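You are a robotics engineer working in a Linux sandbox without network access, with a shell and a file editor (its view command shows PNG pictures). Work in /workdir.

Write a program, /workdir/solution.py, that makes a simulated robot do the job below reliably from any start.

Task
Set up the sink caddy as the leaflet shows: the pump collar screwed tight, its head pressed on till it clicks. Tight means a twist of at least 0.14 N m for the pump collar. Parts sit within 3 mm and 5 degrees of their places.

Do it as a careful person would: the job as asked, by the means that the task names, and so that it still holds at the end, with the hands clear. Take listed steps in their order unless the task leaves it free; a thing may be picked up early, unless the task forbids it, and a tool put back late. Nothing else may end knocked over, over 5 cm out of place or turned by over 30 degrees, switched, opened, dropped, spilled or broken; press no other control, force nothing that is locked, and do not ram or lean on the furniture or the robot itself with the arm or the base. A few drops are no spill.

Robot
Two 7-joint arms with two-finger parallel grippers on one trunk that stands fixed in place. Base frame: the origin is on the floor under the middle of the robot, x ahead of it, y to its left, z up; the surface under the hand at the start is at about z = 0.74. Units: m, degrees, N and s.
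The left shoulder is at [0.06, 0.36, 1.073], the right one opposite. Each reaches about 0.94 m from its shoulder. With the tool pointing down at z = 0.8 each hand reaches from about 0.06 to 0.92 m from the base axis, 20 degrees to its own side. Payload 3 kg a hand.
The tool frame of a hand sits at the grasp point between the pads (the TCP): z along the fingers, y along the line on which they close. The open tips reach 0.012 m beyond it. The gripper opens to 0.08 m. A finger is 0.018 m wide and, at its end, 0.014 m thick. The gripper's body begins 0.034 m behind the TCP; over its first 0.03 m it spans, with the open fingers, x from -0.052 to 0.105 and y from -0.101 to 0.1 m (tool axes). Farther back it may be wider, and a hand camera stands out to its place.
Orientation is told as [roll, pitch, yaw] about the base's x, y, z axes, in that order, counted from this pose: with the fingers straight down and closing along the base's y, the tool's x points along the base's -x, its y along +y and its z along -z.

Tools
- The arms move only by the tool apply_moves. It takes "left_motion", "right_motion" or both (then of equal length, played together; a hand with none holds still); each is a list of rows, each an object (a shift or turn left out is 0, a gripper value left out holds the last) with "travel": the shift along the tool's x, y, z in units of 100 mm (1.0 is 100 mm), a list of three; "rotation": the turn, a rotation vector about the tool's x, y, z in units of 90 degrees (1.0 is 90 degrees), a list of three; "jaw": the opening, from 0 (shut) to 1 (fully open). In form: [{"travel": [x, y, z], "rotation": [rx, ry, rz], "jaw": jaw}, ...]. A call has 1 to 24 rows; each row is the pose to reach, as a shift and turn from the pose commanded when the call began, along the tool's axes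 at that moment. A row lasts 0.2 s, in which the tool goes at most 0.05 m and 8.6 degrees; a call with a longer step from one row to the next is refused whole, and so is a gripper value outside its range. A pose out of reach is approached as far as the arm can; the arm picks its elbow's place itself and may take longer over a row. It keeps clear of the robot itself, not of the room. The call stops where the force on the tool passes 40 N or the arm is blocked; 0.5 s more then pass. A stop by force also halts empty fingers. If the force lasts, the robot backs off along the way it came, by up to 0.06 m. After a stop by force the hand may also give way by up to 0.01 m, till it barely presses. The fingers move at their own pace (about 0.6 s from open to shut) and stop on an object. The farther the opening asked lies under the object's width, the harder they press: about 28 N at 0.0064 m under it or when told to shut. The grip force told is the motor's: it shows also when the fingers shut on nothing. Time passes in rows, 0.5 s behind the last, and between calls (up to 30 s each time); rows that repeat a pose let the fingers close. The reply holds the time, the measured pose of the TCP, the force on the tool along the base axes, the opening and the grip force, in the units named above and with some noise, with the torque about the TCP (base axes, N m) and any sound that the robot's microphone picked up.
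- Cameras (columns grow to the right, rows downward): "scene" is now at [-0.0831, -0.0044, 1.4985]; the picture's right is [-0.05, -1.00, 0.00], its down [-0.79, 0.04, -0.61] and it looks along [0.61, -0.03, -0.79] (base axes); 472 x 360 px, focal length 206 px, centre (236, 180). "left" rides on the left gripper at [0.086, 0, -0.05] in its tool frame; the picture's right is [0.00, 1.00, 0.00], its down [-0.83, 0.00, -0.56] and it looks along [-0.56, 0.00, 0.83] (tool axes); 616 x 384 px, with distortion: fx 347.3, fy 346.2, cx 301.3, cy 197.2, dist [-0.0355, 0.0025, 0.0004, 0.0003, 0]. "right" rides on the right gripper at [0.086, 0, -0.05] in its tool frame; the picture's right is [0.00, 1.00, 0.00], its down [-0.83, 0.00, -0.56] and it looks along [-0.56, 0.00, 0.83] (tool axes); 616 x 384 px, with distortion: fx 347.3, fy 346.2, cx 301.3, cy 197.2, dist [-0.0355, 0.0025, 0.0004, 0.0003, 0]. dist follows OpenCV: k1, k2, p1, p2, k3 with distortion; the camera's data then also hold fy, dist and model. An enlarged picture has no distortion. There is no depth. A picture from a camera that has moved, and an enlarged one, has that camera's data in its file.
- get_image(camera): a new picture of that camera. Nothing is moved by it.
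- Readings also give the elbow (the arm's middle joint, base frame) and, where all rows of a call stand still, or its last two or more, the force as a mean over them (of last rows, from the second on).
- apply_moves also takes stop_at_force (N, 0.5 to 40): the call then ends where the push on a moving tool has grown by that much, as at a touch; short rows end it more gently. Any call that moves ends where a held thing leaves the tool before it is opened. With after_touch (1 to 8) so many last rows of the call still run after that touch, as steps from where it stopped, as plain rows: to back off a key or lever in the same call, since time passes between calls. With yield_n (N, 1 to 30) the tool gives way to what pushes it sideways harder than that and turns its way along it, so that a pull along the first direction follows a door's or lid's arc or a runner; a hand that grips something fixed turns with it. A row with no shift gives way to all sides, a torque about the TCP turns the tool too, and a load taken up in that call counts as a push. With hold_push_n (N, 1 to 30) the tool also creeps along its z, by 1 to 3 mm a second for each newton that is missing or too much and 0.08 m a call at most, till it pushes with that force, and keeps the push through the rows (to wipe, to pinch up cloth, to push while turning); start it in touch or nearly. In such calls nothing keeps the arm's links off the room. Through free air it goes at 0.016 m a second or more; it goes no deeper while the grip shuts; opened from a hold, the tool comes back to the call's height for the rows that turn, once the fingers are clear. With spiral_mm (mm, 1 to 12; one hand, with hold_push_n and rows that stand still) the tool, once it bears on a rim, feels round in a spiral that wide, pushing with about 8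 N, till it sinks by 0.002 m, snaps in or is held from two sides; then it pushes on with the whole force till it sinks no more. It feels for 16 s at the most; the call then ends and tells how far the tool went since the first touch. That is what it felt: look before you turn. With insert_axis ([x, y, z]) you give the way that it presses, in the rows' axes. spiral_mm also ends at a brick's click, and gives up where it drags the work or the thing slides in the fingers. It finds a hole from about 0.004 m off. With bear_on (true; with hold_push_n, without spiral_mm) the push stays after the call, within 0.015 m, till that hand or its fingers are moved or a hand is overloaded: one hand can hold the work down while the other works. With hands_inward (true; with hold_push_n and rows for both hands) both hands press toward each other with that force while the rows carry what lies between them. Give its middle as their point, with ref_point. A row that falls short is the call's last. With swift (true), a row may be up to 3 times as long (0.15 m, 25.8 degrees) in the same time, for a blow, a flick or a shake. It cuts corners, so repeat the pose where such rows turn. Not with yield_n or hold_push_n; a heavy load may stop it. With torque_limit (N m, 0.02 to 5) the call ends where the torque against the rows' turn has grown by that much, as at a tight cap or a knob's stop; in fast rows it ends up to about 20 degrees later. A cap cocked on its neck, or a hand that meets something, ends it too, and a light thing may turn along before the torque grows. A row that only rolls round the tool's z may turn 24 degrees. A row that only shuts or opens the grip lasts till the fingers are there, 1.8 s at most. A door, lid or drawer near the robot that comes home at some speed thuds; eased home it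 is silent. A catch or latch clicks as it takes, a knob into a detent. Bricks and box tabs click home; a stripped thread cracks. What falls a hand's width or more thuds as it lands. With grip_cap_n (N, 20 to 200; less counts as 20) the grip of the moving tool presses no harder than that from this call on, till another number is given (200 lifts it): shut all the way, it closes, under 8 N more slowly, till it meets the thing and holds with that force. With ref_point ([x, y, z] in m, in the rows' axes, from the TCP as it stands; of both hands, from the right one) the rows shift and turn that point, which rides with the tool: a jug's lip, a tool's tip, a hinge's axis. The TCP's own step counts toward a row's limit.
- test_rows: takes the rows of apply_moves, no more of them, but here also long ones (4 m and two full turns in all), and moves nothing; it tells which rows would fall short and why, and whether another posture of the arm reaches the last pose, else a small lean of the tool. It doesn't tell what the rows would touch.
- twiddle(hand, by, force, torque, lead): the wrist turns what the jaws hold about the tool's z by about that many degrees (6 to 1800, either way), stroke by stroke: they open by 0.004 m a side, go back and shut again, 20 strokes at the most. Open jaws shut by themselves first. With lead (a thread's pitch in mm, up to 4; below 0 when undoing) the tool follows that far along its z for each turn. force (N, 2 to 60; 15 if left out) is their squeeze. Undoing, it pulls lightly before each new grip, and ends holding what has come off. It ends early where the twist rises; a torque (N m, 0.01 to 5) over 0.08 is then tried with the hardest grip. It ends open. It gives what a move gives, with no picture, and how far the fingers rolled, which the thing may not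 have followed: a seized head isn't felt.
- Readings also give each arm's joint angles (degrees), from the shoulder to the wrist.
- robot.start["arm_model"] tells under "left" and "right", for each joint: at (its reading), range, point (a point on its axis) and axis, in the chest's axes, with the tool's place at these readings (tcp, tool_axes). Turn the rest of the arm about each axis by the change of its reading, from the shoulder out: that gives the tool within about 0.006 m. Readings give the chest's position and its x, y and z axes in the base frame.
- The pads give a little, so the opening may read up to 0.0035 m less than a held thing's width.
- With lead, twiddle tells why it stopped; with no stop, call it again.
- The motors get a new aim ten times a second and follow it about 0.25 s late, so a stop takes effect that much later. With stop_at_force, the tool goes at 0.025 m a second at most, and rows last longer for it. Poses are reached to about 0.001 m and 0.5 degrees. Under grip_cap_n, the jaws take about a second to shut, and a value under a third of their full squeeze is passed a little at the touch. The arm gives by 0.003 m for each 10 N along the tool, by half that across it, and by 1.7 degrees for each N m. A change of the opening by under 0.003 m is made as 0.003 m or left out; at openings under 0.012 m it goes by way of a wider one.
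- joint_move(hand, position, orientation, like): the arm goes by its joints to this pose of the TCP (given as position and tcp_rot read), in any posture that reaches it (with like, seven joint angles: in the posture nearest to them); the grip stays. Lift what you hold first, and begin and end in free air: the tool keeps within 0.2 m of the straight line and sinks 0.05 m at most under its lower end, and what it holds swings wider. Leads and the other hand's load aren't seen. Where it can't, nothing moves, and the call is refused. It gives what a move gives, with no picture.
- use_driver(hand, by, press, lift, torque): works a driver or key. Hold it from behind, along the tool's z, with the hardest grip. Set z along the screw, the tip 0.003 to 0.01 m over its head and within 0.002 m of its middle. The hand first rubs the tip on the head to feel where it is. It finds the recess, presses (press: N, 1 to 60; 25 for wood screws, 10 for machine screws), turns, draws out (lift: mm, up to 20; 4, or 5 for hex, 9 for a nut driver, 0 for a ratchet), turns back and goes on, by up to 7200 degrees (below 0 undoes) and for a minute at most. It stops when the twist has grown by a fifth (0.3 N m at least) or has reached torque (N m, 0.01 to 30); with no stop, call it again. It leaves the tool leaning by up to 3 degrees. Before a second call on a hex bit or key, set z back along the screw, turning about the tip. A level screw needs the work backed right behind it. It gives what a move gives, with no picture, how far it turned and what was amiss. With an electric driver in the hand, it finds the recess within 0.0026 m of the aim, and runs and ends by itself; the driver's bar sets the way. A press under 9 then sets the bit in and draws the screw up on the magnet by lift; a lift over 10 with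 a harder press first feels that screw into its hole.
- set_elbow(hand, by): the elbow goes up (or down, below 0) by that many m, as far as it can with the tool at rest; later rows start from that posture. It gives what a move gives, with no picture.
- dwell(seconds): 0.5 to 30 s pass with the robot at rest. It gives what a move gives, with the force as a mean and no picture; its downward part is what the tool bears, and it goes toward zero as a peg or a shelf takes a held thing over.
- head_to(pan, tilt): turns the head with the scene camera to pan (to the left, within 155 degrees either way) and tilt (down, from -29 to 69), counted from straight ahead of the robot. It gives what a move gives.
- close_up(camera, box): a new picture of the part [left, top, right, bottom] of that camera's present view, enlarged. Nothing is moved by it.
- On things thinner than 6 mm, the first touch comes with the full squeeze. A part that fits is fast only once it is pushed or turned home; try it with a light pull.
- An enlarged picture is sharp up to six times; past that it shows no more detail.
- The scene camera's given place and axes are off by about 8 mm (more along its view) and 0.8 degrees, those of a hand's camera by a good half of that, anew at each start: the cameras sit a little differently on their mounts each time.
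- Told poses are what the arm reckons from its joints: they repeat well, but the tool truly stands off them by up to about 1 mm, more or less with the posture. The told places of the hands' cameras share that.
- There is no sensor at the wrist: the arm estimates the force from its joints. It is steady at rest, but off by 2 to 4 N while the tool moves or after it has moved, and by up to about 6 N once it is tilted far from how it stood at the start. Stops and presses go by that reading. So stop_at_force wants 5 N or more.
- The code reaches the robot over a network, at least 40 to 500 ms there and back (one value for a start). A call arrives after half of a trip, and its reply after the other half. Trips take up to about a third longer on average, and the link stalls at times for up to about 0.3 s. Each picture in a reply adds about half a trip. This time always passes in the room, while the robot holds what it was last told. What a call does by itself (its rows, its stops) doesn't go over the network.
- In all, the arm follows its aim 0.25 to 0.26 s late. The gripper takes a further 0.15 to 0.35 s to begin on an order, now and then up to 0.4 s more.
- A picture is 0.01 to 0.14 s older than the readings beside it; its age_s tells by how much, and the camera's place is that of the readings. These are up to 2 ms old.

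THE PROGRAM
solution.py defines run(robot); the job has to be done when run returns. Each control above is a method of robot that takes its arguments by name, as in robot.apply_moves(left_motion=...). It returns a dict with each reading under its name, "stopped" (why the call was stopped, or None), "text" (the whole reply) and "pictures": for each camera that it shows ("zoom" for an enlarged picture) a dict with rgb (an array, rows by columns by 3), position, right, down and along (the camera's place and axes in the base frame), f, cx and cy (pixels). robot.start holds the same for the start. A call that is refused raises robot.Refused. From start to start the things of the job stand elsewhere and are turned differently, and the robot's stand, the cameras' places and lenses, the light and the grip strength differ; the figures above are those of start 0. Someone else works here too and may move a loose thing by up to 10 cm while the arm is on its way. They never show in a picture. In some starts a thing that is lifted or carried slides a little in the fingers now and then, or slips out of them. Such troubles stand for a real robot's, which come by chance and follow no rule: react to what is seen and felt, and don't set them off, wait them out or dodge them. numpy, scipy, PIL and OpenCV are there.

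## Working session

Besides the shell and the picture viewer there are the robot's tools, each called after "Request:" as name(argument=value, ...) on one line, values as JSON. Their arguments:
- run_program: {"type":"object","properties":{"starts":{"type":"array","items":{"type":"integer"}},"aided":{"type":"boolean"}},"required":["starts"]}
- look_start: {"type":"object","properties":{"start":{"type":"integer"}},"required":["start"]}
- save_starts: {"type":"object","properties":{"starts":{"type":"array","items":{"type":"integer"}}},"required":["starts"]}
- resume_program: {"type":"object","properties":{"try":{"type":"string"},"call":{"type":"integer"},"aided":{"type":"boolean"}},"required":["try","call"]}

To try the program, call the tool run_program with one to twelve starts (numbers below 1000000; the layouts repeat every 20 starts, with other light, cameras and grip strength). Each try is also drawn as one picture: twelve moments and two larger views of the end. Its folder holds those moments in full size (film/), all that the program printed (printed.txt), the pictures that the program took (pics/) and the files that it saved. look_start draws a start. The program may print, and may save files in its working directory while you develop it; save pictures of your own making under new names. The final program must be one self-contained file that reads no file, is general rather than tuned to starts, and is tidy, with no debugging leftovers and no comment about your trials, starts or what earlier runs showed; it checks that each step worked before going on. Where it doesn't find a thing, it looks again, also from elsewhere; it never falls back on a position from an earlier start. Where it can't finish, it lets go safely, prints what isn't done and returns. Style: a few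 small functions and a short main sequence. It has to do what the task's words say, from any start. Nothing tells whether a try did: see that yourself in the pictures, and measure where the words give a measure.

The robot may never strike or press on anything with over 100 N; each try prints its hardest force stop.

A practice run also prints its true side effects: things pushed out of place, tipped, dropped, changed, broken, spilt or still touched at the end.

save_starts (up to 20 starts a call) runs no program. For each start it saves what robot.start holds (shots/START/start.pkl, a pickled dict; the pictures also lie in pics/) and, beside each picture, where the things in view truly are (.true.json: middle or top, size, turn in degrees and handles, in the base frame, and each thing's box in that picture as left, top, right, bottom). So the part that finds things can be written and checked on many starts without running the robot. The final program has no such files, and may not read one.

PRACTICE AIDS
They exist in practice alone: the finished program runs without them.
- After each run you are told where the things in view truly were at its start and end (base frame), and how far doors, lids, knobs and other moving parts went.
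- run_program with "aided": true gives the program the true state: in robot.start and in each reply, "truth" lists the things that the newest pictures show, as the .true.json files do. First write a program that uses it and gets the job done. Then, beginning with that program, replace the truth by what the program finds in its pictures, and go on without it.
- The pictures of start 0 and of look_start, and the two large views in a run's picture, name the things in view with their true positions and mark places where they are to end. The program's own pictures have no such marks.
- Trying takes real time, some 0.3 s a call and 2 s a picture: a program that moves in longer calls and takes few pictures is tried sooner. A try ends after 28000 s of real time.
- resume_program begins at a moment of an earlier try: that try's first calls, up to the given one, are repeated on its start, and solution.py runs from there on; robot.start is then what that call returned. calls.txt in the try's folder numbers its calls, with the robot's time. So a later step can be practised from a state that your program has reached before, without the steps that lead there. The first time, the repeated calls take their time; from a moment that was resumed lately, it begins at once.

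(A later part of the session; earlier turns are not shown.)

```bash
cd /workdir; cat src/f_planning.py
```

```text
# ------------------------------------------------------------------ where the parts go and how they can be held

ROUND, SQUARE, OBLONG, PLAIN = [turned(Z, np.arange(0, 360, step)) for step in (15, 90, 180, 360)]

# In the leaflet's order: what each part sits on, its place there, how deep it is put in and how much deeper it goes
# when it is fastened (all in mm), and its symmetries.
Part = namedtuple("Part", "host place depth draw turns")
PARTS = {"bottle": Part("caddy", (-80, -11, 14), 20, 0, SQUARE),
         "collar": Part("bottle", (0, 0, 87.3), 77, 5.7, ROUND),
         "head": Part("collar", (0, 0, 30), 4, 6.5, PLAIN),
         "grid": Part("caddy", (0, -11, 14), 20, 0, OBLONG),
         "scourer": Part("caddy", (0, -11, 19), 37, 0, np.array([np.eye(4), pose((0, 0, 0.09), (180, 0, 0))])),
         "cup": Part("caddy", (80, -11, 14), 20, 0, ROUND),
         "brush": Part("caddy", (80, -11, 19), 33, 0, ROUND),
         "rail": Part("caddy", (0, 50, 14), 20, 0, OBLONG)}

# The ways to hold each part: middle (mm), closing direction, width (mm) and reluctance.
HOLDS = {
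    "bottle": [((0, 0, 70), Y, 50, 0), ((0, 0, 55), Y, 50, 0.2), ((0, 0, 35), Y, 50, 1), ((0, 0, 12), Y, 50, 2.5)]
    + [((x, 0, z), Y, 50, 3) for x in (-14, 14) for z in (12, 42, 72)] + [((0, 0, 99), way, 24, 2) for way in circle(24)[:6]],
    "collar": [((0, 0, 9), Y, 33, 0), ((0, 13.5, 8.75), Z, 17.5, 4), ((0, 0, 29), Y, 13.6, 3)] + [((0, 0, z), Y, 6.2, 3) for z in (-30, -45, -60)],
    "head": [(z * Z + 7 * abs(way[1]) * aside, way, 25, 2 * abs(way[1]) + (z - 14) / 4)
             for way, aside, _ in ROUND[np.arange(-4, 5), :3, :3].swapaxes(1, 2) for z in (14, 18)]
    + [((0, -28, 17), X, 7.6, 4), ((0, -15, 16), Y, 54.7, 3)],
    "grid": [((0, 42.5, 34), Y, 3, 0), ((0, 42.5, 34), X, 38, 0.5), ((0, 0, 3), X, 38, 1), ((0, 42.5, 14), X, 38, 2)]
    + [hold for side in (-1, 1) for hold in (((11 * side, 42.5, 28), Y, 3, 2), ((15 * side, 0, 2.5), Z, 5, 3), ((0, 22 * side, 0), X, 38, 2))],
    "scourer": [((x, 0, z), Y, 68, abs(x) / 7 + (72 - z) / 27) for x in (0, -7, 7) for z in (72, 45)]
    + [((0, y, z), X, 30, abs(y) / 60 + (72 - z) / 27) for y in (0, -18, 18) for z in (72, 45)],
    "cup": [((0, 0, 34), Y, 54, 0), ((0, 25.4, 34), Y, 3, 1), ((0, 0, 20), Y, 54, 0.5)],
    "brush": [((0, 0, 62), Y, 30, 0), ((0, 0, 35), Y, 42, 0.5)],
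    "rail": [((x, 0, 136), Y, 8, abs(x) / 30) for x in (0, -25, 25)] + [((90, 0, z), X, 8, 4 + abs(z - 70) / 20) for z in (50, 70)],
}
SPARE = 0.013       # how much wider than a part the fingers open
SQUASH = 0.6        # the share of its width to which the soft scourer is squeezed
HOVER = 0.07        # how far back from a grasp the hand stops to look
TIGHT, AMPLE = 0.0025, 0.012        # the least room that the hand needs, and all that it needs


def has_host(world, name):
    """Whether this is a part, and what it is to sit on is in place."""
    return name in PARTS and PARTS[name].host in ["caddy"] + world.placed


def place_of(world, name, fastened=False):
    """Where the part is to be put, or to end once it is fastened."""
    part = PARTS[name]
    place = (part.place + Z * part.draw * (not fastened)) / 1000
    return frame(carry(world.poses[part.host], place)[0], Z, world.poses["caddy"][:3, 1])


def seatings(world, name, fastened=False):
    """The poses that the part may have in its place: the rail has play in its holes."""
    return list(every(place_of(world, name, fastened), turned(X, np.array((0, -2.2, 2.2) if name == "rail" else (0,)))))


def nearest(name, T, goal):
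    """The pose, of all that the part's symmetries make equal to the goal, that is least turned from T."""
    if PARTS[name].turns is ROUND:
        return frame(goal[:3, 3], goal[:3, 2], T[:3, 1])
    goals = every(goal, PARTS[name].turns)
    return goals[gap(T, goals)[1].argmin()]


def is_home(world, name, T, leeway=1.0, fastened=False):
    """Whether the part at T is well within 3 mm and 5 degrees of its place or, if it is yet to be fastened, ready for that."""
    goal, middle, play = place_of(world, name, True), pose(SHAPES[name].middle), 0 if fastened else PARTS[name].draw / 1000
    goal = frame(goal[:3, 3], Z, T[:3, 1]) if play else nearest(name, T, goal)
    shift = (T @ middle - goal @ middle)[:3, 3]
    shift[2] -= np.clip(shift[2], 0, play)
    return norm(shift) < leeway * 0.002 and gap(T, goal)[1] < leeway * (6 if play else 3.2)


Grasps = namedtuple("Grasps", "tools widths costs")     # tool poses on a part, and the width and reluctance of each


def valid(name, grasps):
    """Those of the grasps at which only the pads meet the part."""
    distance = SHAPES[name].distance
    for back, spare, need in ((0, 0.004, 0.001), (0, SPARE, 0.0018), (0.015, SPARE, 0.0018), (0.03, SPARE, 0.0018)):
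        keep = hand_room(distance, grasps.tools @ pose(-back * Z), grasps.widths + spare) > need
        grasps = Grasps(*[column[keep] for column in grasps])
    return grasps


def joined(*sets):
    return Grasps(*map(np.concatenate, zip(*sets)))


def grasps_of(name):
    memo, backs = SHAPES[name].memo, {"head": (0, 4, 8), "collar": (0, 4, 8), "rail": (0, 9.5)}.get(name, (0,))
    if "grasps" not in memo:
        found = [(tool, width / 1000, reluctance + 0.06 * back) for middle, closing, width, reluctance in HOLDS[name] for back in backs
                 for tool in every(frame(np.array(middle) / 1000, -Y if closing is Z else -Z, closing),
                                   turned(Y, np.arange(0, 360, 15)), OBLONG, pose(-back * Z / 1000))]
        memo["grasps"] = valid(name, Grasps(*map(np.array, zip(*found))))
    return memo["grasps"]


def way_out(world, name, T, liking=0.02 * Z):
    """The shift, along the liking if there is room, by which the part comes free of what is around it."""
    ways = unit(np.r_[[Z], Z + 0.4 * circle(8), Z + circle(8)])
    points = carry(T, SHAPES[name].surface(0.004)) + ways[:, None, None] * np.linspace(0.015, 0.075, 7)[:, None, None]
    room = world.distance(points, (name,), 0.006).min((1, 2))
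    return 0.075 * (Z if name == "rail" else ways[(room + ways @ liking).argmax()])


def tools_on(name, T, grasps):
    """The tool poses of the grasps, for each of the part's symmetries."""
    if PARTS[name].turns is ROUND and 3 < lean(T) < 177:
        T = frame(T[:3, 3], T[:3, 2], np.cross(Z, T[:3, 2]))
    return every(T, PARTS[name].turns, grasps.tools).reshape(-1, len(grasps.tools), 4, 4)


def clearance(world, tools, widths, shift, skip, least=TIGHT):
    """The room that the open hand has on its way to the tool poses and away from them by the shift."""
    room, widths = np.where(lean(tools) > 85, AMPLE, -1), np.broadcast_to(widths, tools.shape[:-2])
    for back, share in ((0, 0), (0.012, 0), (0.03, 0), (0.05, 0), (HOVER, 0), (0, 0.25), (0, 0.5), (0, 0.75), (0, 1)):
        left = room >= least
        here = hand_room(lambda points: world.distance(points, skip, AMPLE),
                         pose(share * shift + 0.001 * Z) @ tools[left] @ pose(-back * Z), widths[left] + SPARE)
        room[left] = np.minimum(room[left], here if back or share else np.where(here < TIGHT, here, AMPLE))
    return room


def odd_grasps(world, name):
    """Grasps a little off those that come nearest to fitting into a tight spot."""
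    T, grasps = world.poses[name], grasps_of(name)
    tools = tools_on(name, T, grasps)
    room = clearance(world, tools, grasps.widths, way_out(world, name, T), (name,), -0.012)
    turn, k = np.unravel_index(np.repeat(np.argsort(-room, axis=None)[:40], 60), room.shape)
    shifts = RANDOM.uniform(-1, 1, (len(k), 6)) * (0.005, 0, 0.003, 8, 8, 8)
    odd = valid(name, Grasps(grasps.tools[k] @ pose(shifts[:, :3], shifts[:, 3:]), grasps.widths[k], grasps.costs[k] + 3))
    room = clearance(world, tools_on(name, T, odd)[np.unique(turn)], odd.widths, way_out(world, name, T), (name,)).max(0)
    return Grasps(*[column[np.argsort(-room)[:60]] for column in odd])


def efforts(world, tools, widths, shift, skip):
    """For each arm and tool pose, what it costs to come there and to leave by the shift, and the arm's posture."""
    room = clearance(world, tools, widths, shift, skip)
    cost, free = ((180 - lean(tools)) / 60) ** 2 + ((AMPLE - room) / 0.007) ** 2, room >= TIGHT
    costs, joints = np.full((2,) + cost.shape, np.inf), np.zeros((2,) + cost.shape + (7,))
    for side, arm in enumerate(world.arms if free.any() else ()):
        joints[side][free], effort = world.postures(arm, tools[free])
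        for ends in (tools[free] @ pose(-HOVER * Z), pose(shift) @ tools[free]):
            there, reached = arm.solve(ends, joints[side][free])
            reached &= (np.abs(there - joints[side][free]).max(1) < 45) & (world.room_for_arm(arm, there) > 0.012)
            effort[~reached] = np.inf
        costs[side][free] = cost[free] + effort
    return costs, joints


Hold = namedtuple("Hold", "T shift tool joints")
Job = namedtuple("Job", "kind name arm width take put")


class Holds:
    """For each arm and grasp of a part at T: the cost, the tool's pose and the posture, coming or going by the shift."""

    def __init__(self, world, name, T, shift, grasps, skip=()):
        self.T, self.shift, tools = T, shift, tools_on(name, T, grasps)
        costs, joints = efforts(world, tools, grasps.widths, shift, skip + (name,))
        turn, (side, grasp) = costs.argmin(1), np.indices((2, len(grasps.tools)))
        self.costs, self.tools, self.joints = costs.min(1) + grasps.costs / 2, tools[turn, grasp], joints[side, turn, grasp]

    def __getitem__(self, k):
        return Hold(self.T, self.shift, self.tools[k], self.joints[k])


def cheapest(costs):
    return np.unravel_index(costs.argmin(), costs.shape)


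# ------------------------------------------------------------------ planning the next move of a part

def free_spots(world, name, holds, avoid):
    """A few roomy places on the table or the board, well apart, that an arm with a good hold reaches; one of them is for both arms."""
    spots = grid_points((world.front + 0.1, 0.75, 0.02), (-0.55, world.wall - 0.14, 0.02), [TABLE_Z + 0.01]).reshape(-1, 3)
    inside = (SHAPES["board"].pieces[0]["half"] - np.abs(carry(inv(world.poses["board"]), spots)))[:, :2].min(1)
    low = np.min([np.abs(inside), world.distance(spots, (name, "board"), 0.15, floor=False),
                  world.distance(spots + 0.085 * Z, (name,), 0.15, floor=False)], 0)
    high = np.min([world.distance(spots + z * Z, (name, "board", "caddy"), 0.16, floor=False) for z in (0.03, 0.1)], 0)
    worth = high + np.minimum(low, 0.08) - 0.04 * (inside > 0) + 0.1 * (1 - norm(spots[:, :2] - (0.45, -0.1), axis=1))
    worth[low < SHAPES[name].radius + 0.01] = 0
    for place in avoid:
        worth[norm(spots[:, :2] - place[:2], axis=1) < 0.2] = 0
    reach = np.array([norm((spots - arm.pivots[0])[:, :2], axis=1) for arm in world.arms])
    strain = 0.02 * (holds.costs.min(1, keepdims=True) - holds.costs.min()) + np.maximum(reach - 0.74, 0) ** 2 * 6
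    worth -= np.minimum(strain.min(0), 1)
    for within in (True, reach.max(0) < 0.8, True, True):
        if (worth * within).max() > 0:
            spot = spots[(worth * within).argmax()]
            worth[norm(spots - spot, axis=1) < 0.12] = 0
            yield spot


def resting_poses(world, name, holds, avoid):
    """Poses in which the part could be set down for a while: in its usual way, or much as it lies now."""
    rests = SOUGHT[name][1]
    present = min(rests, key=lambda rest: askew(name, holds.T[None], [rest])[0])
    for rest, spot in product(dict.fromkeys([rests[0], present]), list(free_spots(world, name, holds, avoid))):
        yaws = PLAIN if PARTS[name].turns is ROUND and rest in STANDING + UPENDED else SQUARE
        yield from settler(world, name)(every(pose(spot), yaws, pose(turn=rest), pose(-SHAPES[name].middle)))


def first_holds(world, name):
    """The grasps to choose from, and their holds of the part as it is now; one near the table's edge is lifted away from that."""
    grasps = grasps_of(name)
    for side, arm in enumerate(world.arms):
        if arm.load:
            grasps = joined(grasps, Grasps([inv(arm.load.T)], [arm.load.width], [0]))
            holds = Holds(world, name, arm.held, 0 * Z, grasps)
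            holds.costs[:], holds.costs[side, -1] = np.inf, 0
            return grasps, holds
    T = world.poses[name]
    holds, inward = Holds(world, name, T, way_out(world, name, T), grasps), way_out(world, name, T, 0.001 * (X + Z))
    if middle_of(name, T)[0] < world.front + 0.1 and inward[0] > 0.02:
        holds = min(Holds(world, name, T, inward, grasps), holds, key=lambda some: some.costs.min() + 0.5 * (some is holds))
    if holds.costs.min() > 5:
        grasps = joined(grasps, odd_grasps(world, name))
        holds = Holds(world, name, T, holds.shift, grasps)
    return grasps, holds


def cheapest_chain(holds, final, direct):
    """The cost of the cheapest chain of transfers from the first holds to the second, or to any, and its first stop."""
    costs = np.array([[(a.costs + b.costs).min() for b in holds] for a in holds])
    costs = np.where((np.arange(len(holds)) == 1) & final, costs, 1.5 + costs / 2)
    costs[0, 1] += 0 if direct else 100
    totals, before = dijkstra(costs, indices=0, return_predecessors=True)
    end = stop = 1 if final else 1 + totals[1:].argmin()
    while before[stop] > 0:
        stop = before[stop]
    return totals[end], stop


def plan(world, name, direct=True, away_from=()):
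    """The next move that brings the part nearer to its place or, if places are given, away from them."""
    grasps, first = first_holds(world, name)
    job = None
    if np.isfinite(first.costs.min()):
        job = plan_transfer(world, name, first, grasps, direct, away_from)
    elif not away_from and name in world.poses:
        blocker = blocker_of(world, name)
        job = blocker == "rail" and plan_shove(world, name) or blocker and plan(world, blocker, away_from=[first.T[:3, 3]])
    job = job or name in world.poses and plan_shove(world, name)
    if not job:
        raise Trouble(f"no way to move the {name}")
    return job


def plan_transfer(world, name, first, grasps, direct, avoid):
    """Take the part to its place or, if no hold suits both ends, to where it can be taken in a better way."""
    holds, final, cost = [first], not avoid, np.inf
    places = [(place_of(world, name), PARTS[name].depth / 1000)] * final
    for T, depth in places + [(T, 0) for T in resting_poses(world, name, first, avoid)]:
        holds.append(Holds(world, name, T, (depth + 0.015) * Z, grasps))
        cost, stop = cheapest_chain(holds, final, direct or name == "rail")
        if name == "rail" and final and cost > 7:
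            return plan_hand_over(world, first, grasps) or plan_transfer(world, name, first, grasps, direct, [first.T[:3, 3]])
        if cost < 4.5 + first.costs.min() * (not depth) or name == "rail" and final:
            break
    if np.isinf(cost):
        return plan_tipping(world, name, first, grasps, avoid)
    k = cheapest(first.costs + holds[stop].costs)
    return Job("insert" if final and stop == 1 else "set down", name, world.arms[k[0]], grasps.widths[k[1]], first[k], holds[stop][k])


def best_job(options):
    return min([option for option in options if np.isfinite(option[0])], key=lambda option: option[0], default=(0, None))[1]


def plan_tipping(world, name, first, grasps, avoid):
    """Set a fallen part down as near to its usual way of resting as the hand can turn it; it settles by itself."""
    options, rests, settle = [], SOUGHT[name][1], settler(world, name)
    order = RANDOM.permutation(np.argwhere(first.costs < first.costs.min() + 3))[:30]
    for spot, k in product(list(free_spots(world, name, first, avoid)), map(tuple, order)):
        held = inv(first.tools[k]) @ first.T
        poses = settle(every(pose(spot), SQUARE, DOWN, turned(Y, np.arange(-60, 61, 15)), held))
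        costs, joints = [both[k[0]] for both in efforts(world, poses @ inv(held), grasps.widths[k[1]], 0.015 * Z, (name,))]
        costs += first.costs[k] / 2 + askew(name, poses, rests[:1]) / 12 + askew(name, poses, rests) / 20
        put = Hold(poses[costs.argmin()], 0 * Z, poses[costs.argmin()] @ inv(held), joints[costs.argmin()])
        options.append((costs.min(), Job("set down", name, world.arms[k[0]], grasps.widths[k[1]], first[k], put)))
    return best_job(options)


def plan_hand_over(world, first, grasps):
    """Hold the fallen rail upright by a leg, so that the other hand can take it by its bar."""
    options, by_leg, last = [], np.abs(grasps.tools[:, 0, 1]) > 0.7, last_holds(world, grasps)
    for T in every(pose([(0.45, -0.05, TABLE_Z + 0.1), (0.55, 0.05, TABLE_Z + 0.12), (0.45, 0.15, TABLE_Z + 0.18)]), ROUND[:12:2]):
        if world.distance(carry(T, SHAPES["rail"].surface(0.008)), ("rail",)).min() > 0.04:
            held_up = Holds(world, "rail", T, 0 * Z, grasps)
            costs = np.where(by_leg, first.costs + held_up.costs, np.inf) + (held_up.costs + last.costs).min(1)[::-1, None]
            for side, k in enumerate(costs.argmin(1)):
                options.append((costs[side, k], Job("hand over", "rail", world.arms[side], grasps.widths[k], first[side, k], held_up[side, k])))
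    options = sorted(filter(lambda option: np.isfinite(option[0]), options), key=lambda option: option[0])[:12]
    for k, (cost, job) in enumerate(options):
        with job.arm.supposed_at(job.put.joints), world.minding({"hand": job.put.tool}):
            options[k] = cost + plan_take_over(world, world.other(job.arm), job.put.T, last)[0], job
    return best_job(options)


def last_holds(world, grasps):
    """The holds of the rail at its place, for each arm once the other has made room."""
    left, right = world.arms
    with left.supposed_at(left.parked), right.supposed_at(right.parked):
        return Holds(world, "rail", place_of(world, "rail"), 0.035 * Z, grasps)


def plan_take_over(world, taker, T, last):
    """The cost and the job of taking the rail, which the other hand holds at T, in a way that suits the last holds."""
    side, grasps = world.arms.index(taker), grasps_of("rail")
    here = Holds(world, "rail", T, 0.02 * Z, grasps)
    costs = here.costs[side] + last.costs[side, :len(grasps.tools)]
    k = side, costs.argmin()
    return costs.min(), Job("insert", "rail", taker, grasps.widths[k[1]], here[k], last[k])


def blocker_of(world, name):
    """The loose part, if any, that is most in the way of taking this one; the rail only if no other will do."""
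    T, loose = world.poses[name], [other for other in PARTS if other not in world.placed + [name]]
    loose.sort(key=lambda other: (other == "rail", gap(T, world.poses[other])[0]))
    for count in range(1, len(loose) + 1):
        if np.isfinite(Holds(world, name, T, 0.075 * Z, grasps_of(name), tuple(loose[:count])).costs.min()):
            return loose[count - 1]
    return None


def plan_shove(world, name):
    """Slide a part that cannot be gripped, with the shut fingers, to where it can."""
    T, options = world.poses[name], []
    points, middle = carry(T, SHAPES[name].surface(0.004)), middle_of(name, T)
    slants = pose(turn=np.r_[[0 * Z], 20 * circle(6), 40 * circle(6)])
    for way, length in product(circle(12), (0.03, 0.06, 0.1)):
        swept = points + 0.004 * Z + np.linspace(0.01, length, 8)[:, None, None] * way
        if world.distance(swept, (name,), 0.002).min() < 0.001 or swept[..., 0].min() < world.front + 0.03:
            continue
        touch = points[(points @ (way + Z / 2) + 3 * np.abs((points - middle) @ np.cross(Z, way))).argmin()]
        tools = every(pose(touch - 0.025 * way + max(points[:, 2].min() + 0.018 - touch[2], 0) * Z), slants, DOWN, ROUND[::2])
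        shift, after = (length + 0.012) * way, pose(length * way) @ T
        costs, joints = efforts(world, tools, -SPARE, shift, (name,))
        costs[:, clearance(world, tools, -SPARE, 0 * Z, ()) < TIGHT] = np.inf
        k = cheapest(costs)
        if np.isfinite(costs[k]):
            cost = costs[k] + 20 * length + min(Holds(world, name, after, 0.075 * Z, grasps_of(name)).costs.min(), RANDOM.uniform(20, 30))
            options.append((cost, Job("shove", name, world.arms[k[0]], 0, Hold(T, shift, tools[k[1]], joints[k]), Hold(after, *[None] * 3))))
    return best_job(options)
```

```bash
cd /workdir; cat src/g_looking.py
```

```text
# ------------------------------------------------------------------ looking

LIKELY, CERTAIN = 0.42, 0.6     # shares of a thing's outline that lie on edges; below the second, other poses are tried


def hand_solids(arm):
    return [(PALM, arm.pose)] + [(FINGER, T) for T in every(arm.pose, OBLONG, pose(Y * arm.width / 2))]


def points_of(name, T, count=200):
    return carry(T, SHAPES[name].skin()[:count, :3]).reshape(-1, 3)


def look(world, arm, *clusters):
    """A picture from the hand's camera, and close-ups of those clusters of points that are small in it."""
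    world.link.call("dwell", seconds=0.5)
    data = world.link.call("get_image", camera=arm.side)["pictures"][arm.side]
    wide = Picture(data, arm.pose, arm.mount, Slack(DRIFT), hand_solids(arm)[1:] + hand_solids(world.other(arm)))
    pictures = [wide]
    for points in clusters:
        pixels = wide.pixels(points[wide.shows(points)])
        half = max(np.ptp(pixels, axis=0) / wide.size * 0.6 + 0.04) * wide.size if 3 * len(pixels) > len(points) else wide.size
        if half[0] < 0.4 * wide.size[0]:
            middle = np.clip((pixels.min(0) + pixels.max(0)) / 2, half, wide.size - half)
            data = world.link.call("close_up", camera=arm.side, box=np.r_[middle - half, middle + half].round().astype(int).tolist())
            pictures.append(Picture(data["pictures"]["zoom"], wide.tool, arm.mount, wide.drift, wide.screens))
    return pictures


def aim(world, arm, eyes, point, costs=0.0, rolls=(0, 180)):
    """Bring the hand's camera to the best of these places, looking at the point."""
    eyes = np.reshape(eyes, (-1, 3))
    down = np.where(np.abs(unit(point - eyes)[:, 2:]) > 0.9, -X, -Z)
    goals = every(frame(eyes, point - eyes, down), turned(Z, np.array(rolls)), inv(arm.mount.T))
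    world.go(arm, goals, np.repeat(np.broadcast_to(costs, len(eyes)), len(rolls)))


def view(world, arm, eye, point, rolls=(0, 180)):
    """A picture of the point from about this place or, if need be, from a little higher and nearer to the robot."""
    eyes = eye + RANDOM.uniform(-0.015, 0.015, 3) * (X + Y) + np.outer((0, 0.04, 0.08), Z - X)
    aim(world, arm, eyes, np.array(point), (0, 1, 2), rolls)
    return look(world, arm)[0]


def watch(world, arm, points, screens, across=(), slant=45):
    """Aim at the points from where most are seen, not edge on, at about this slant and across the lines of sight given."""
    middle = (points.min(0) + points.max(0)) / 2
    ways = np.concatenate([np.cos(up) * circle(16) + np.sin(up) * Z for up in np.radians([20, 35, 50, 70])])
    eyes = middle + ways * (0.24 + norm(np.ptp(points, axis=0)) / 4)
    areas = np.sqrt((ways @ inv(np.cov(points.T) + 1e-6 * np.eye(3)) * ways).sum(1))
    costs = np.abs(np.degrees(np.arcsin(ways[:, 2])) - slant) / 60 + 3 * (1 - areas / areas.max()) ** 3 + RANDOM.uniform(0, 0.3, len(ways))
    costs += [4 * hidden(points, eye, screens + hand_solids(world.other(arm))).mean() for eye in eyes]
    for eye in across:
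        costs += 1.5 * (ways @ unit(eye - middle)) ** 4
    aim(world, arm, np.r_[eyes, eyes + 0.12 * ways], middle, np.r_[costs, costs + 0.5])


def eye_of(arm):
    return (arm.pose @ arm.mount.T)[:3, 3]


def side_views(world, arm, name, points, clusters, count, seen_from=(), slant=25):
    """Pictures of these points of a part from so many sides, as far as the arm can get there."""
    pictures, eyes = [], list(seen_from)
    for _ in range(count):
        with suppress(NoWay):
            watch(world, arm, points, world.solids(name), eyes, slant)
            pictures += look(world, arm, *clusters)
            eyes.append(eye_of(arm))
    return pictures


def park(world, *arms):
    """Take those of the arms that hold nothing out of the way; one may have to wait for the other."""
    for attempt, arm in product(range(2), arms):
        goal = pose((0.3, 0.38, 1.18) if arm.side == "left" else (0.3, -0.5, 1.15)) @ DOWN
        with suppress(() if attempt else NoWay):
            if not arm.load and gap(arm.pose, goal)[0] > 0.01:
                world.go(arm, goal, margin=0)
                arm.parked = arm.joints


def looker(world, y):
    """The arm on this side of the table, or the other one if its hand is full; the one not chosen makes room."""
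    arm = min(world.arms, key=lambda arm: (bool(arm.load), (arm.side == "left") != (y > 0)))
    park(world, world.other(arm))
    return arm


def seat_cameras(world, pictures):
    """Learn roughly how the cameras sit on the hands from where the open finger tips appear."""
    span = (-0.018, 0.018, 0.0015)
    shifts = grid_points(span, span, np.arange(*span)).reshape(-1, 3)
    for mount in (arm.mount for arm in world.arms):
        mount.add(-mount.offset)
        own = [picture.from_hand() for picture in pictures if picture.mount is mount]
        mount.add(np.r_[-shifts[likeness(TIPS, pose(shifts), own, 0.001).argmax()], 0, 0, 0])
        fit(TIPS, np.eye(4), own, (), 0.002, FIXED, [mount])


def views_of_caddy(world, caddy):
    """Pictures of the caddy by both cameras, each turned in three ways."""
    top, pictures = caddy[:3, 3] + 0.017 * Z, []
    for side in (-1, 1):
        arm = looker(world, side)
        for offset, rolls in (((-0.15, 0.08 * side, 0.28), (180,)), ((0, 0.17 * side, 0.3), (-90 * side,)), ((0, 0, 0.36), (0, 30, -30))):
            with suppress(NoWay):
                pictures.append(view(world, arm, top + offset, top, rolls))
    return pictures


def calibrate(world, caddy, pictures):
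    """Learn from views of the caddy and of the finger tips exactly how the cameras sit, and where the caddy stands."""
    guess = Guess(SHAPES["caddy"], caddy, pictures, LEVEL)
    adjust([guess], (), 0.01, [Slack(FIXED)])
    for reach in (0.008, 0.003):
        adjust([guess, Guess(TIPS, np.eye(4), [picture.from_hand() for picture in pictures])], (), reach,
               [arm.mount for arm in world.arms] + [picture.drift for picture in pictures])
    if guess.score < 0.35 or len(pictures) < 5:
        raise Trouble("the caddy could not be measured")
    world.note("caddy", guess.T)
    world.unsure.discard("caddy")


def first_look(world):
    """Set up the cameras and find the caddy, the table's near edge and the wall beside it."""
    pictures = [view(world, arm, (0.55, y, 1.22), (0.58, y, TABLE_Z), (180,)) for arm, y in zip(world.arms[::-1], (-0.22, 0.25))]
    for picture in pictures:
        note_table_colour(picture)
    seat_cameras(world, pictures)
    caddy, score = find(world, "caddy", pictures)
    if score < 0.1:
        raise Trouble("the caddy was not found")
    pictures += views_of_caddy(world, caddy)
    seat_cameras(world, pictures)
    calibrate(world, find(world, "caddy", pictures, [caddy])[0], pictures[2:])
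    world.front = table_edge(pictures, -X, (0.15, 0.55), (-0.5, 0.5), True).min() - 0.005
    world.wall = table_edge(pictures, Y, (0.47, 0.8), (0.4, 0.9), False).min() + 0.005
    return pictures


def overview(world):
    """Pictures of the table from above and of the leaflet from the front; if a thing has been missed, of more of the table."""
    spots = [(0.27, 0.26, 0.2), (0.08, 0.28, 0.2), (0.08, 0.5, 0.2), (0.27, 0.48, 0.2), (0.27, 0.73, 0.2), (0.08, 0.7, 0.2)]
    if any(world.missed.values()):
        spots = [(0.3, 0.24, 0.45), *spots, (0.1, 1.0, 0.15), (0.25, 1.05, 0.3), (0.25, 0.85, 0.45)]
    views = [((world.front + x, world.wall - y, 1.16), (world.front + ahead, world.wall - y, TABLE_Z)) for x, y, ahead in spots]
    pictures = []
    for eye, point in views + [((0.45, -0.1, 1.22), (0.88, -0.05, 0.83))]:
        with suppress(NoWay):
            pictures.append(view(world, looker(world, eye[1] - world.wall + 0.6), eye, point))
    return pictures


def second_guess(world, name, T, score, close, pictures):
    """A better pose, if there is one, for a thing that fits the close pictures only so well at T."""
    other, other_score = find(world, name, close if score > LIKELY else pictures, [T])
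    if name in PARTS and name != "rail":
        propped, propped_score = find_propped(world, name, T, close)
        if propped_score > max(max(score, other_score) + 0.1, LIKELY):
            return propped
    return other


def make_sure(world, name, pictures=()):
    """Measure a thing from close by; in doubt, search those pictures and the given ones for it."""
    for enough in LIKELY - np.array((0, 0.03, 0.06)):
        T = world.poses[name]
        points = points_of(name, T)
        close = side_views(world, looker(world, T[1, 3] + 0.05), name, points, [points], 2, slant=60)
        if close:
            pictures = [*pictures, *close]
            T, score = refine(world, name, T, close)
            world.note(name, T if score > CERTAIN else second_guess(world, name, T, score, close, pictures))
            if score > enough and is_same(name, T, world.poses[name]):
                world.link.traces[name], world.missed[name] = middle_of(name, T), 0
                return world.unsure.discard(name)
    world.missed[name] += 1
    raise Trouble(f"the {name} was not found")


def look_round(world, name):
    """Pictures from three sides of the ground where the part was last known to be."""
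    ground = world.link.traces[name] * (X + Y) + (TABLE_Z + 0.02) * Z + np.r_[0.02 * circle(8), 0.06 * circle(16)]
    return side_views(world, looker(world, ground[0, 1] + 0.05), name, ground, [], 3, slant=60)


def take_stock(world):
    """Look over the table, and find whatever is not yet known, no longer where it was, or next to such a part."""
    pictures = (first_look(world) if "caddy" not in world.poses else []) + overview(world)
    if len(pictures) < 4:
        raise Trouble("the table could not be looked over")
    loose = [name for name in SOUGHT if name in world.poses and name not in world.placed]
    for name in loose:
        fitted, score = refine(world, name, world.poses[name], pictures)
        if score < 0.3 or not is_same(name, world.poses[name], fitted):
            world.unsure.add(name)
    for lost in sorted(world.unsure & set(PARTS) & set(world.link.traces)):
        pictures += look_round(world, lost)
        world.unsure.update(name for name in loose if name in PARTS and nearness(world, lost, middle_of(name, world.poses[name])) > 0.5)
    sought = [name for name in SOUGHT if name in world.unsure]
    before = {name: [world.poses.pop(name) if name in PARTS else world.poses[name]] for name in sought if name in world.poses}
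    for name in sought:
        T, score = find(world, name, pictures, likely_poses(world, name) + before.get(name, []))
        if name in FURNITURE and score < 0.22:
            raise Trouble(f"the {name} was not found")
        world.note(name, T)
    world.unsure -= {"board", "leaflet"}
    for name in sorted(world.unsure, key=lambda name: world.poses[name][1, 3]):
        with suppress(Trouble):
            make_sure(world, name, pictures)


def likely_poses(world, name):
    """Where a part may be without resting on anything flat: at its place or, for the rail, in its stand."""
    at_place = [place_of(world, name)] if has_host(world, name) else []
    return at_place + ([world.poses["board"] @ RAIL_STAND] if name == "rail" else [])
```

```bash
cd /workdir; cat src/h_actions.py; cat dev/hooks.py
```

```text
# ------------------------------------------------------------------ taking and putting

def go_above(world, arm, joints, tool):
    if not world.follow(arm, arm.solve(tool, joints)[0][0], tool):
        raise NoWay(f"no way for the {arm.side} arm")


def spot(world, arm, name):
    """Measure the part from the hand that hovers over it."""
    pictures = look(world, arm, points_of(name, world.poses[name]))
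    T, score = fit(SHAPES[name], world.poses[name], pictures[-1:], world.solids(name), 0.003, (0.003, 0.003, 0.0005, 2, 2, 4), free=())
    other, other_score = find(world, name, pictures) if 0.3 <= score < 0.5 and name not in world.placed else (T, 0)
    if score < 0.3 or other_score > score + 0.1 and not is_same(name, T, other):
        raise Trouble(f"the {name} is not where it was")
    return T


def reach_in(arm, tool, name):
    """Go along the fingers to the tool pose, gently at the end."""
    if arm.move(tool @ pose(-0.05 * Z), 0.08) or arm.move(tool, stop_at_force=8):
        arm.move(tool @ pose(-HOVER * Z), 0.08)
        raise Trouble(f"the hand met something on its way to the {name}")


def draw_back(arm, width):
    """Open the fingers from a part this wide and take them clear of it."""
    arm.grip(width + SPARE)
    arm.move(arm.aim @ pose(-HOVER * Z), 0.08)


def approach(world, job, opening):
    """Look at the part from close by and bring the fingers to it."""
    arm, name, hold = job.arm, job.name, job.take
    arm.grip(opening)
    go_above(world, arm, hold.joints, hold.tool @ pose(-HOVER * Z))
    world.poses[name] = spot(world, arm, name)
    reach_in(arm, world.poses[name] @ inv(hold.T) @ hold.tool, name)


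def take(world, job):
    """Grip the part, from where it rests or from the other hand, and lift it."""
    arm, name, giver, soft = job.arm, job.name, world.other(job.arm), job.name == "scourer"
    approach(world, job, job.width + SPARE)
    arm.grip(job.width * SQUASH * soft)
    world.link.call("dwell", seconds=1)
    if arm.is_empty or not soft and abs(arm.width - job.width) > 0.005:
        draw_back(arm, max(job.width, arm.width))
        raise Trouble(f"the fingers did not get the {name}")
    arm.load = Load(name, inv(arm.pose) @ world.poses.pop(name), job.width)
    if giver.load:
        draw_back(giver, giver.unload().width)
    if arm.move(pose(job.take.shift) @ arm.aim, 0.08):
        raise Trouble(f"the {name} did not come along")
    weigh_up(world, arm, look(world, arm, held_points(arm)))


def held_points(arm):
    return points_of(arm.load.name, arm.held)


def held_shape(arm):
    """The model of what the hand holds; the scourer is as thin as the fingers squeeze it."""
    name, held, width = arm.load
    return sponge(*np.where(np.abs(held[1, :2]) > 0.7, round(arm.width / width - 0.01, 2), 1)) if name == "scourer" else SHAPES[name]


def slid(arm, pictures):
    """The likeliest poses of what the hand holds, if it has slid or turned between the pads."""
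    def off_the_pads(poses):
        return 100 * np.maximum(shape.distance(carry(inv(poses) @ arm.pose, pad)).min(1) - 0.001, 0)

    shape, bounds = held_shape(arm), np.array((0.024, 0, 0.03, 6 * (arm.load.name == "rail"), 48, 0))
    pad = grid_points((-0.008, 0.009, 0.004), (-0.008, 0.013, 0.004), [arm.width / 2]).reshape(-1, 3)[:, [0, 2, 1]]
    by_leg = arm.load.name == "rail" and abs(arm.load.T[1, 0]) > 0.7
    return [T for start in [arm.held] + [arm.held @ END_FOR_END["rail"]] * int(by_leg)
            for T in search_near(shape, start, pictures, off_the_pads, arm.pose, (-bounds, bounds), 20000)]


def weigh_up(world, arm, pictures, hosts=()):
    """Measure, in the same pictures, how the part sits in the hand and where the things stand that are to take it."""
    def fitted(T):
        guesses = [Guess(SHAPES[host], world.poses[host], pictures, (0.0015, 0.0015, 0.001) + (0.1 if host == "caddy" else 1,) * 2 + (0.5,))
                   for host in hosts]
        return adjust(guesses + [Guess(held_shape(arm), T, pictures, (0.004, 0.0005, 0.004, 2, 8, 2), arm.pose)], world.solids(*hosts), 0.004)

    for picture in pictures:
        picture.drift.spread = np.array(FIXED) if picture.mount is arm.mount else 1.5 * np.array(DRIFT)
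    *bases, part = fitted(arm.held)
    edge_on = arm.load.name == "rail" and all(picture.mount is arm.mount for picture in pictures)
    for T in slid(arm, pictures) if part.score < 0.75 and not edge_on else ():
        *other_bases, other = fitted(T)
        before, after = likeness(part.shape, np.array([part.T, other.T]), pictures, 0.001)
        if other.score > max(part.score + 0.07, LIKELY) and after > before + 0.03:
            bases, part = other_bases, other
    if part.score > 0.3:
        arm.load = arm.load._replace(T=inv(arm.pose) @ part.T)
    for host, base in zip(hosts, bases):
        if base.score < 0.35:
            raise Trouble(f"the {host} is not where it was")
        world.note(host, base.T)


def tool_for(arm, goal):
    """The tool pose that brings what the hand holds to the goal with the least turning."""
    return nearest(arm.load.name, arm.held, goal) @ inv(arm.load.T)


def lower(arm, tool):
    """Go down to the tool pose and a little past it, till something bears; tells how far above it the hand stopped."""
    top = arm.aim[2, 3] - tool[2, 3]
    for height, speed in ((max(top - 0.007, 0.006), 0.008), (0.006, 0.02), (-0.004, 0.008)):
        if height < arm.aim[2, 3] - tool[2, 3] - 0.001 and arm.move(pose(height * Z) @ tool, speed, stop_at_force=6):
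            break
    return arm.pose[2, 3] - tool[2, 3]


def let_go(world, arm):
    world.poses[arm.load.name] = arm.held
    draw_back(arm, arm.unload().width)


def straight_down(world, arm):
    """The tool pose at which what the hand holds comes to rest on what lies under it."""
    return settler(world, arm.load.name)(arm.held[None])[0] @ inv(arm.load.T)


def set_down(world, job):
    """Put the part where it rests for a while, and from where it can be taken in another way."""
    arm, name = job.arm, job.name
    go_above(world, arm, job.put.joints, pose(0.045 * Z) @ job.put.tool)
    weigh_up(world, arm, look(world, arm, held_points(arm)))
    tool = tool_for(arm, job.put.T)
    if not has_room(world, arm, tool):
        tool = straight_down(world, arm)
    lower(arm, tool)
    let_go(world, arm)
    world.poses[name] = settler(world, name)(world.poses[name][None])[0]
    make_sure(world, name)


def hand_over(world, job):
    """Hold the rail up, and take it with the other hand."""
    giver, taker = job.arm, world.other(job.arm)
    go_above(world, giver, job.put.joints, job.put.tool)
    points = held_points(giver)
    weigh_up(world, giver, look(world, giver, points) + side_views(world, taker, "rail", points, [points], 2))
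    last = last_holds(world, grasps_of("rail"))
    with world.minding({"rail": giver.held, "hand": giver.pose}):
        cost, second = plan_take_over(world, taker, giver.held, last)
        if np.isinf(cost):
            raise Trouble("the other hand cannot take the rail")
        take(world, second)


def shove(world, job):
    """Slide the part along with the shut fingers."""
    arm, shift = job.arm, job.take.shift
    approach(world, job, 0)
    arm.move(pose(shift) @ arm.aim, 0.02, stop_at_force=12)
    arm.move(pose(-0.01 * unit(shift)) @ arm.aim, 0.03)
    arm.move(arm.aim @ pose(-HOVER * Z), 0.08)
    world.poses[job.name] = job.put.T
    make_sure(world, job.name)


def has_room(world, arm, tool):
    """Whether the arm can bring its hand to this pose near the present one, and open it there."""
    joints, reached = arm.solve(tool, arm.joints)
    return reached[0] and world.room_for_arm(arm, joints)[0] > 0.005 and clearance(world, tool[None], arm.load.width, 0 * Z, (), 0)[0] > 0


def hosts_of(name):
    return list(dict.fromkeys(["caddy", PARTS[name].host]))


def line_up(world, arm, height, views):
    """Measure from so many sides, bring the part to this height over its place and tell the tool's pose at the place."""
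    name = arm.load.name
    skin = SHAPES[name].skin()[:, :3]
    foot = skin[skin[:, 2] < SHAPES[name].low[2] + 0.012][:60]
    ends = [carry(pose(np.outer((height - 0.008, height), Z)) @ place_of(world, name), end).reshape(-1, 3)
            for end in ([foot[foot[:, 0] < 0], foot[foot[:, 0] > 0]] if name == "rail" else [foot])]
    whole = held_points(arm)
    clusters = ends if name == "rail" else [np.vstack([whole, *ends])]
    pictures = look(world, arm, *clusters)
    with arm.bound_for(tool_for(arm, place_of(world, name))):
        pictures += side_views(world, world.other(arm), name, np.vstack([whole[:25], *ends]), clusters, views, [eye_of(arm)])
    weigh_up(world, arm, pictures, hosts_of(name))
    tool = tool_for(arm, place_of(world, name))
    if not has_room(world, arm, tool):
        raise Trouble(f"the {name} sits badly in the hand")
    goal = pose(height * Z) @ tool
    if gap(arm.pose, goal)[0] > 0.005 and arm.move(goal, stop_at_force=10):
        raise Trouble(f"the {name} met something over its place")
    if not arm.swing(arm.solve(goal, arm.joints)[0][0], goal):
        arm.move(goal, stop_at_force=10)
    return tool


def seat(world, arm, tool):
    """Lower the part into its place, feeling for it if it fits snugly; tells whether it is seen to be in."""
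    name, down = arm.load.name, list(-arm.pose[2, :3])
    if lower(arm, tool) > 0.003 and name in ("bottle", "head", "grid", "cup"):
        arm.rows([{}] * 2, hold_push_n=10, spiral_mm=3, insert_axis=down)
    elif name == "head":
        arm.rows([{}] * 6, hold_push_n=12, insert_axis=down)
    weigh_up(world, arm, [picture for camera in world.arms for picture in look(world, camera, held_points(arm))], hosts_of(name))
    return is_home(world, name, arm.held, 1.5)


def check(world, arm, name, leeway=1.0, fastened=False):
    """Measure the part that the hand has just left against what it sits on; tells whether it is at its place."""
    points = points_of(name, world.poses[name])
    pictures = look(world, arm, points) + side_views(world, world.other(arm), name, points, [points], 2, [eye_of(arm)])
    return seen_home(world, name, pictures, leeway, fastened)


def inspect(world, name, leeway, fastened):
    """Look at the part from two sides; tells whether it is at its place."""
    arm, points = looker(world, world.poses[name][1, 3] + 0.05), points_of(name, world.poses[name])
    return seen_home(world, name, side_views(world, arm, name, points, [points], 2, slant=45), leeway, fastened)


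def seen_home(world, name, pictures, leeway, fastened):
    """Whether the pictures show the part at its place."""
    hosts = hosts_of(name)
    fits = [adjust([Guess(SHAPES[name], T, pictures, (0.003,) * 3 + (4,) * 3)] + [Guess(SHAPES[host], world.poses[host], pictures) for host in hosts],
                   world.solids(name, *hosts), 0.004)[0] for T in [world.poses[name]] + seatings(world, name, fastened)]
    part = max(fits, key=lambda guess: guess.score)
    world.poses[name] = part.T
    return part.score > 0.35 and is_home(world, name, part.T, leeway, fastened)


def leeway_of(name):
    """How far off its place a part may sit when it is put in: more if it will be fastened."""
    return 2.5 if name in FASTENINGS else 1


def insert(world, job):
    """Put the part into its place and let go of it."""
    arm, name, height = job.arm, job.name, PARTS[job.name].depth / 1000 + 0.004
    world.link.heard = ""
    go_above(world, arm, job.put.joints, pose((height + 0.04) * Z) @ job.put.tool)
    line_up(world, arm, height, 1)
    for _ in range(4):
        tool = line_up(world, arm, height, 2)
        if seat(world, arm, tool):
            break
        arm.move(pose((tool[2, 3] + height - arm.aim[2, 3]) * Z) @ arm.aim, 0.03)
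    else:
        raise Trouble(f"the {name} would not go in")
    let_go(world, arm)
    if not check(world, arm, name, leeway_of(name)):
        raise Trouble(f"the {name} did not stay in its place")
    world.placed.append(name)


MOVES = {"insert": insert, "set down": set_down, "hand over": hand_over, "shove": shove}


# ------------------------------------------------------------------ fastening

def hover_over(world, name, height, opening, turns=ROUND[::2]):
    """Bring a hand over the part, fingers down; tells the arm and its tool pose at this height on the part's axis."""
    park(world, *world.arms)
    tools = every(frame(carry(world.poses[name], height * Z)[0], -Z, world.poses[name][:3, 0]), turns)
    arm = min(world.arms, key=lambda arm: world.postures(arm, tools)[1].min())
    arm.grip(opening)
    tool = tools[world.go(arm, tools @ pose(-HOVER * Z), margin=0.015)]
    tool[:3, 3] = carry(spot(world, arm, name), height * Z)[0]
    return arm, tool


def screw(world):
    """Turn the collar down on the bottle till the twist is well over the one asked for."""
    arm, tool = hover_over(world, "collar", 0.011, 0.033 + SPARE)
    reach_in(arm, tool, "collar")
    tight = any("rose to the torque" in str(arm.call("twiddle", hand=arm.side, by=720, force=20, torque=0.2, lead=3)) for _ in range(3))
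    world.poses["collar"] = pose((arm.pose[2, 3] - tool[2, 3]) * Z) @ world.poses["collar"]
    draw_back(arm, 0.033)
    if not (check(world, arm, "collar", 1.3, fastened=True) and tight):
        raise Trouble("the collar is not tight")


def aim_spout(world):
    """Turn the head on its stem if the spout does not point to the front."""
    for _ in range(3):
        angle = turn_of(place_of(world, "head") @ inv(world.poses["head"]))[2]
        if abs(angle) > 2.2:
            arm, tool = hover_over(world, "head", 0.014, 0.025 + SPARE, OBLONG)
            reach_in(arm, tool, "head")
            arm.grip(0)
            arm.move(tool @ turned(Z, -angle))
            draw_back(arm, 0.025)
            world.poses["head"] = world.poses["head"] @ turned(Z, angle)
            check(world, arm, "head")


def press(world):
    """Push the head down with the shut fingers, harder each time, till it clicks."""
    aim_spout(world)
    arm, tool = hover_over(world, "head", 0.034, 0)
    reach_in(arm, pose(0.004 * Z) @ tool, "head")
    for force, speed in ((28, 0.006), (39, 0.008), (39, 0.02)):
        if "snap" not in world.link.heard:
            arm.move(pose(-0.024 * Z) @ tool, speed, stop_at_force=force)
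            arm.move(pose(0.004 * Z) @ tool, 0.03)
    arm.move(tool @ pose(-HOVER * Z), 0.08)
    if not (check(world, arm, "head", 1.3, fastened=True) and "snap" in world.link.heard):
        raise Trouble("the head is not pressed on")


def straighten(world):
    """If the rail leans in its holes, stand it up by closing the fingers where its bar belongs."""
    for _ in range(3):
        shift = (carry(place_of(world, "rail"), 0.136 * Z) - carry(world.poses["rail"], 0.136 * Z))[0] * (X + Y)
        if lean(world.poses["rail"]) > 1.2:
            arm, tool = hover_over(world, "rail", 0.136, 0.018 + SPARE, SQUARE[1::2])
            reach_in(arm, pose(shift) @ tool, "rail")
            arm.grip(0)
            draw_back(arm, 0.018)
            check(world, arm, "rail")
    if not is_home(world, "rail", world.poses["rail"], 1.4):
        raise world.astray("rail")


FASTENINGS = {"collar": screw, "head": press, "rail": straighten}


# ---- dev hooks
import pickle as _pk, time as _tm, traceback as _tb, os as _os
_log = open("log.txt", "w"); _W = [None]; _n = [0]; _pics = []; _calls = [0]; _truth = {}
def note(*a):
    t = _W[0].link.now.get("t", 0) if _W[0] else 0
    print("%6.1f #%d" % (t, _calls[0]), *[np.round(x, 4).tolist() if isinstance(x, (np.ndarray, float, np.floating)) else x for x in a], file=_log, flush=True)
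_World_init = World.__init__
def _wi(self, robot):
    _World_init(self, robot); _W[0] = self
World.__init__ = _wi
_call = Link.call
def _c(self, name, **a):
    _calls[0] += 1
    if not _truth: _truth.update({t["name"]: t for t in self.now.get("truth", [])})
    try: r = _call(self, name, **a)
    except Trouble as e: _calls[0] -= 1; note("REFUSED", name, np.array(a.get("position", 0.)), np.round(a.get("like", 0))); raise
    if name not in ("get_image", "close_up", "dwell"):
        side = a.get("hand") or ("left" if "left_motion" in a else "right")
        opts = {k: v for k, v in a.items() if k not in ("left_motion", "right_motion", "position", "orientation", "like", "hand", "insert_axis")}
        extra = {k: v for k, v in r.items() if not k.startswith(("left", "right", "chest", "head", "stop")) and k not in ("text", "pictures", "t", "truth", "stopped") or "went since" in k}
        rows = a.get(side + "_motion", [])
        note("   ", name[:5], side[0], len(rows), "jaw" if rows and "jaw" in rows[-1] else "", opts or "", "p", np.array(r[side + "_position"]), "F", np.round(r[side + "_force"], 1), "w", r[side + "_gripper_width"], r[side + "_finger_force"], (r["stopped"] or "").split(":", 1)[-1].split(";")[0][:60], extra or "")
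    for t in r.get("truth", []): _truth.setdefault(t["name"], t)
    return r
Link.call = _c
_move = Arm.move
def _mv(self, goal, *a, **k):
    r = _move(self, goal, *a, **k)
    if not r and gap(self.pose, goal)[0] > 0.0012: note("         off", np.round(1000 * (self.pose[:3, 3] - goal[:3, 3]), 1), np.round(turn_of(self.pose @ inv(goal)), 1))
    return r
Arm.move = _mv
_Pinit = Picture.__init__
def _pi(self, data, tool, mount, drift, *a):
    _Pinit(self, data, tool, mount, drift, *a); self.rgb = data["rgb"]; self.no = len(_pics)
    w = _W[0]
    if (tool == np.eye(4)).all(): self.no = -1; return
    _pics.append(dict({k: v for k, v in data.items() if k != "rgb"}, rgb=cv2.imencode(".jpg", data["rgb"], [1, 95])[1], cam=[x.side for x in w.arms if x.mount is mount][0], call=_calls[0],
                      tools=[(x.pose, x.width, x.load and tuple(x.load)) for x in w.arms], joints=[x.joints for x in w.arms], poses=dict(w.poses), done=list(w.placed), drift=id(drift)))
Picture.__init__ = _pi
_adjust = adjust
def adjust(guesses, others=(), *a, **k):
    T0 = [g.T for g in guesses]; _adjust(guesses, others, *a, **k); ims = {}
    for g, T in zip(guesses, T0):
        name = ([n for n in SHAPES if SHAPES[n] is g.shape] + ["tips" if g.shape is TIPS else "scourer"])[0]; m = pose(g.shape.middle); T1 = g.T
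        note("  fit", name, "%d-%d" % (g.pictures[0].no, g.pictures[-1].no), "%.2f" % g.score, "d", np.round(1000 * ((T1 @ m)[:3, 3] - (T @ m)[:3, 3]), 1), np.round(turn_of(T1 @ inv(T)), 1), "at", (T1 @ m)[:3, 3], "lean %.1f" % lean(T1))
        if len(g.pictures) < 10 and name != "tips" and _n[0]:
            for P in g.pictures:
                im = ims.setdefault(P.no, [P.rgb[:, :, ::-1].copy(), ""]); im[1] += " %s %.2f" % (name, g.score); pts = carry(T1, g.shape.outline(carry(inv(T1), P.camera[:3, 3])[0])[0])
                pts = pts[~P.hidden(pts, list(others) + [(h.shape, h.T) for h in guesses if h is not g])] if len(pts) else pts
                for u in P.pixels(pts): cv2.circle(im[0], tuple(int(round(x * 8)) for x in u), 6, (0, 255, 0) if g is guesses[-1] else (255, 255, 0), -1, cv2.LINE_AA, 3)
    for no, (im, txt) in ims.items():
        cv2.putText(im, txt, (4, 376), 0, 0.55, (0, 255, 255), 1); cv2.imwrite("o%03d.jpg" % no, im, [1, 85])
    return guesses
_first = first_look
def first_look(world):
    r = _first(world); note("first", [np.round(a.mount.offset * [1000, 1000, 1000, 1, 1, 1], 2).tolist() for a in world.arms], world.wall, world.front); return r
_stock = take_stock
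def take_stock(world):
    note("STOCK", sorted(world.unsure)); _stock(world); note("STOCK done")
_sure = make_sure
def make_sure(world, name, *a):
    _n[0] = 1; note("SURE", name); _sure(world, name, *a)
_home = is_home
def is_home(world, name, T, leeway=1.0, fastened=False):
    r = _home(world, name, T, leeway, fastened); g = nearest(name, T, place_of(world, name, fastened)); m = pose(SHAPES[name].middle); d = inv(g @ m) @ T @ m
    if __import__("sys")._getframe(1).f_code.co_name in ("seat", "seen_home"): note("home" if leeway == 1.5 else "HOME", name, r, np.round(1000 * d[:3, 3], 1), np.round(turn_of(d), 1)); return r
_lower = lower
def lower(arm, tool):
    r = _lower(arm, tool); note("short", arm.load.name, round(1000 * r, 1)); return r
_find = find
def find(world, name, *a, **k):
    T, s = _find(world, name, *a, **k); note("  find", name, "%.2f" % s, carry(T, SHAPES[name].middle)[0], "lean %.0f" % lean(T)); return T, s
_plan = plan
def plan(world, name, *a, **k):
    t = _tm.process_time(); p = _plan(world, name, *a, **k)
    note("PLAN", p.name, p.arm.side, "w %.0f tilt %.0f/%.0f" % (p.width * 1000, 180 - lean(p.take.tool), 180 - lean(p.take.tool if p.put.tool is None else p.put.tool)), p.kind, "" if p.kind == "insert" else p.put.T[:2, 3], "%.0fs" % (_tm.process_time() - t)); return p
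_Tinit = Trouble.__init__
def _ti(self, *a): Exception.__init__(self, *a); isinstance(self, Refusal) or note("noway" if isinstance(self, NoWay) else "TROUBLE", *a)
Trouble.__init__ = _ti
def _traced(f):
    def g(*a, **k):
        try: return f(*a, **k)
        except Trouble: raise
        except Exception: _log.write(_tb.format_exc()); raise
    return g
advance, get_bearings, review, set_down = map(_traced, (advance, get_bearings, review, set_down))
_run = run
def run(robot):
    try: _run(robot)
    except Exception: _log.write(_tb.format_exc()); print(_tb.format_exc().splitlines()[-1])
    w = _W[0]; note("END", w.placed, w.fastened, "cpu %.0f" % _tm.process_time(), "MB", __import__("resource").getrusage(0).ru_maxrss // 1024)
    _pk.dump(dict(pics=_pics, mounts={a.side: (a.mount.offset, a.mount.table_colour, a.mount.base) for a in w.arms}, poses=w.poses, wall=w.wall, front=w.front, done=w.placed, truth=_truth, start={k: v for k, v in robot.start.items() if k != "pictures"}), open("data.pkl", "wb"))
```

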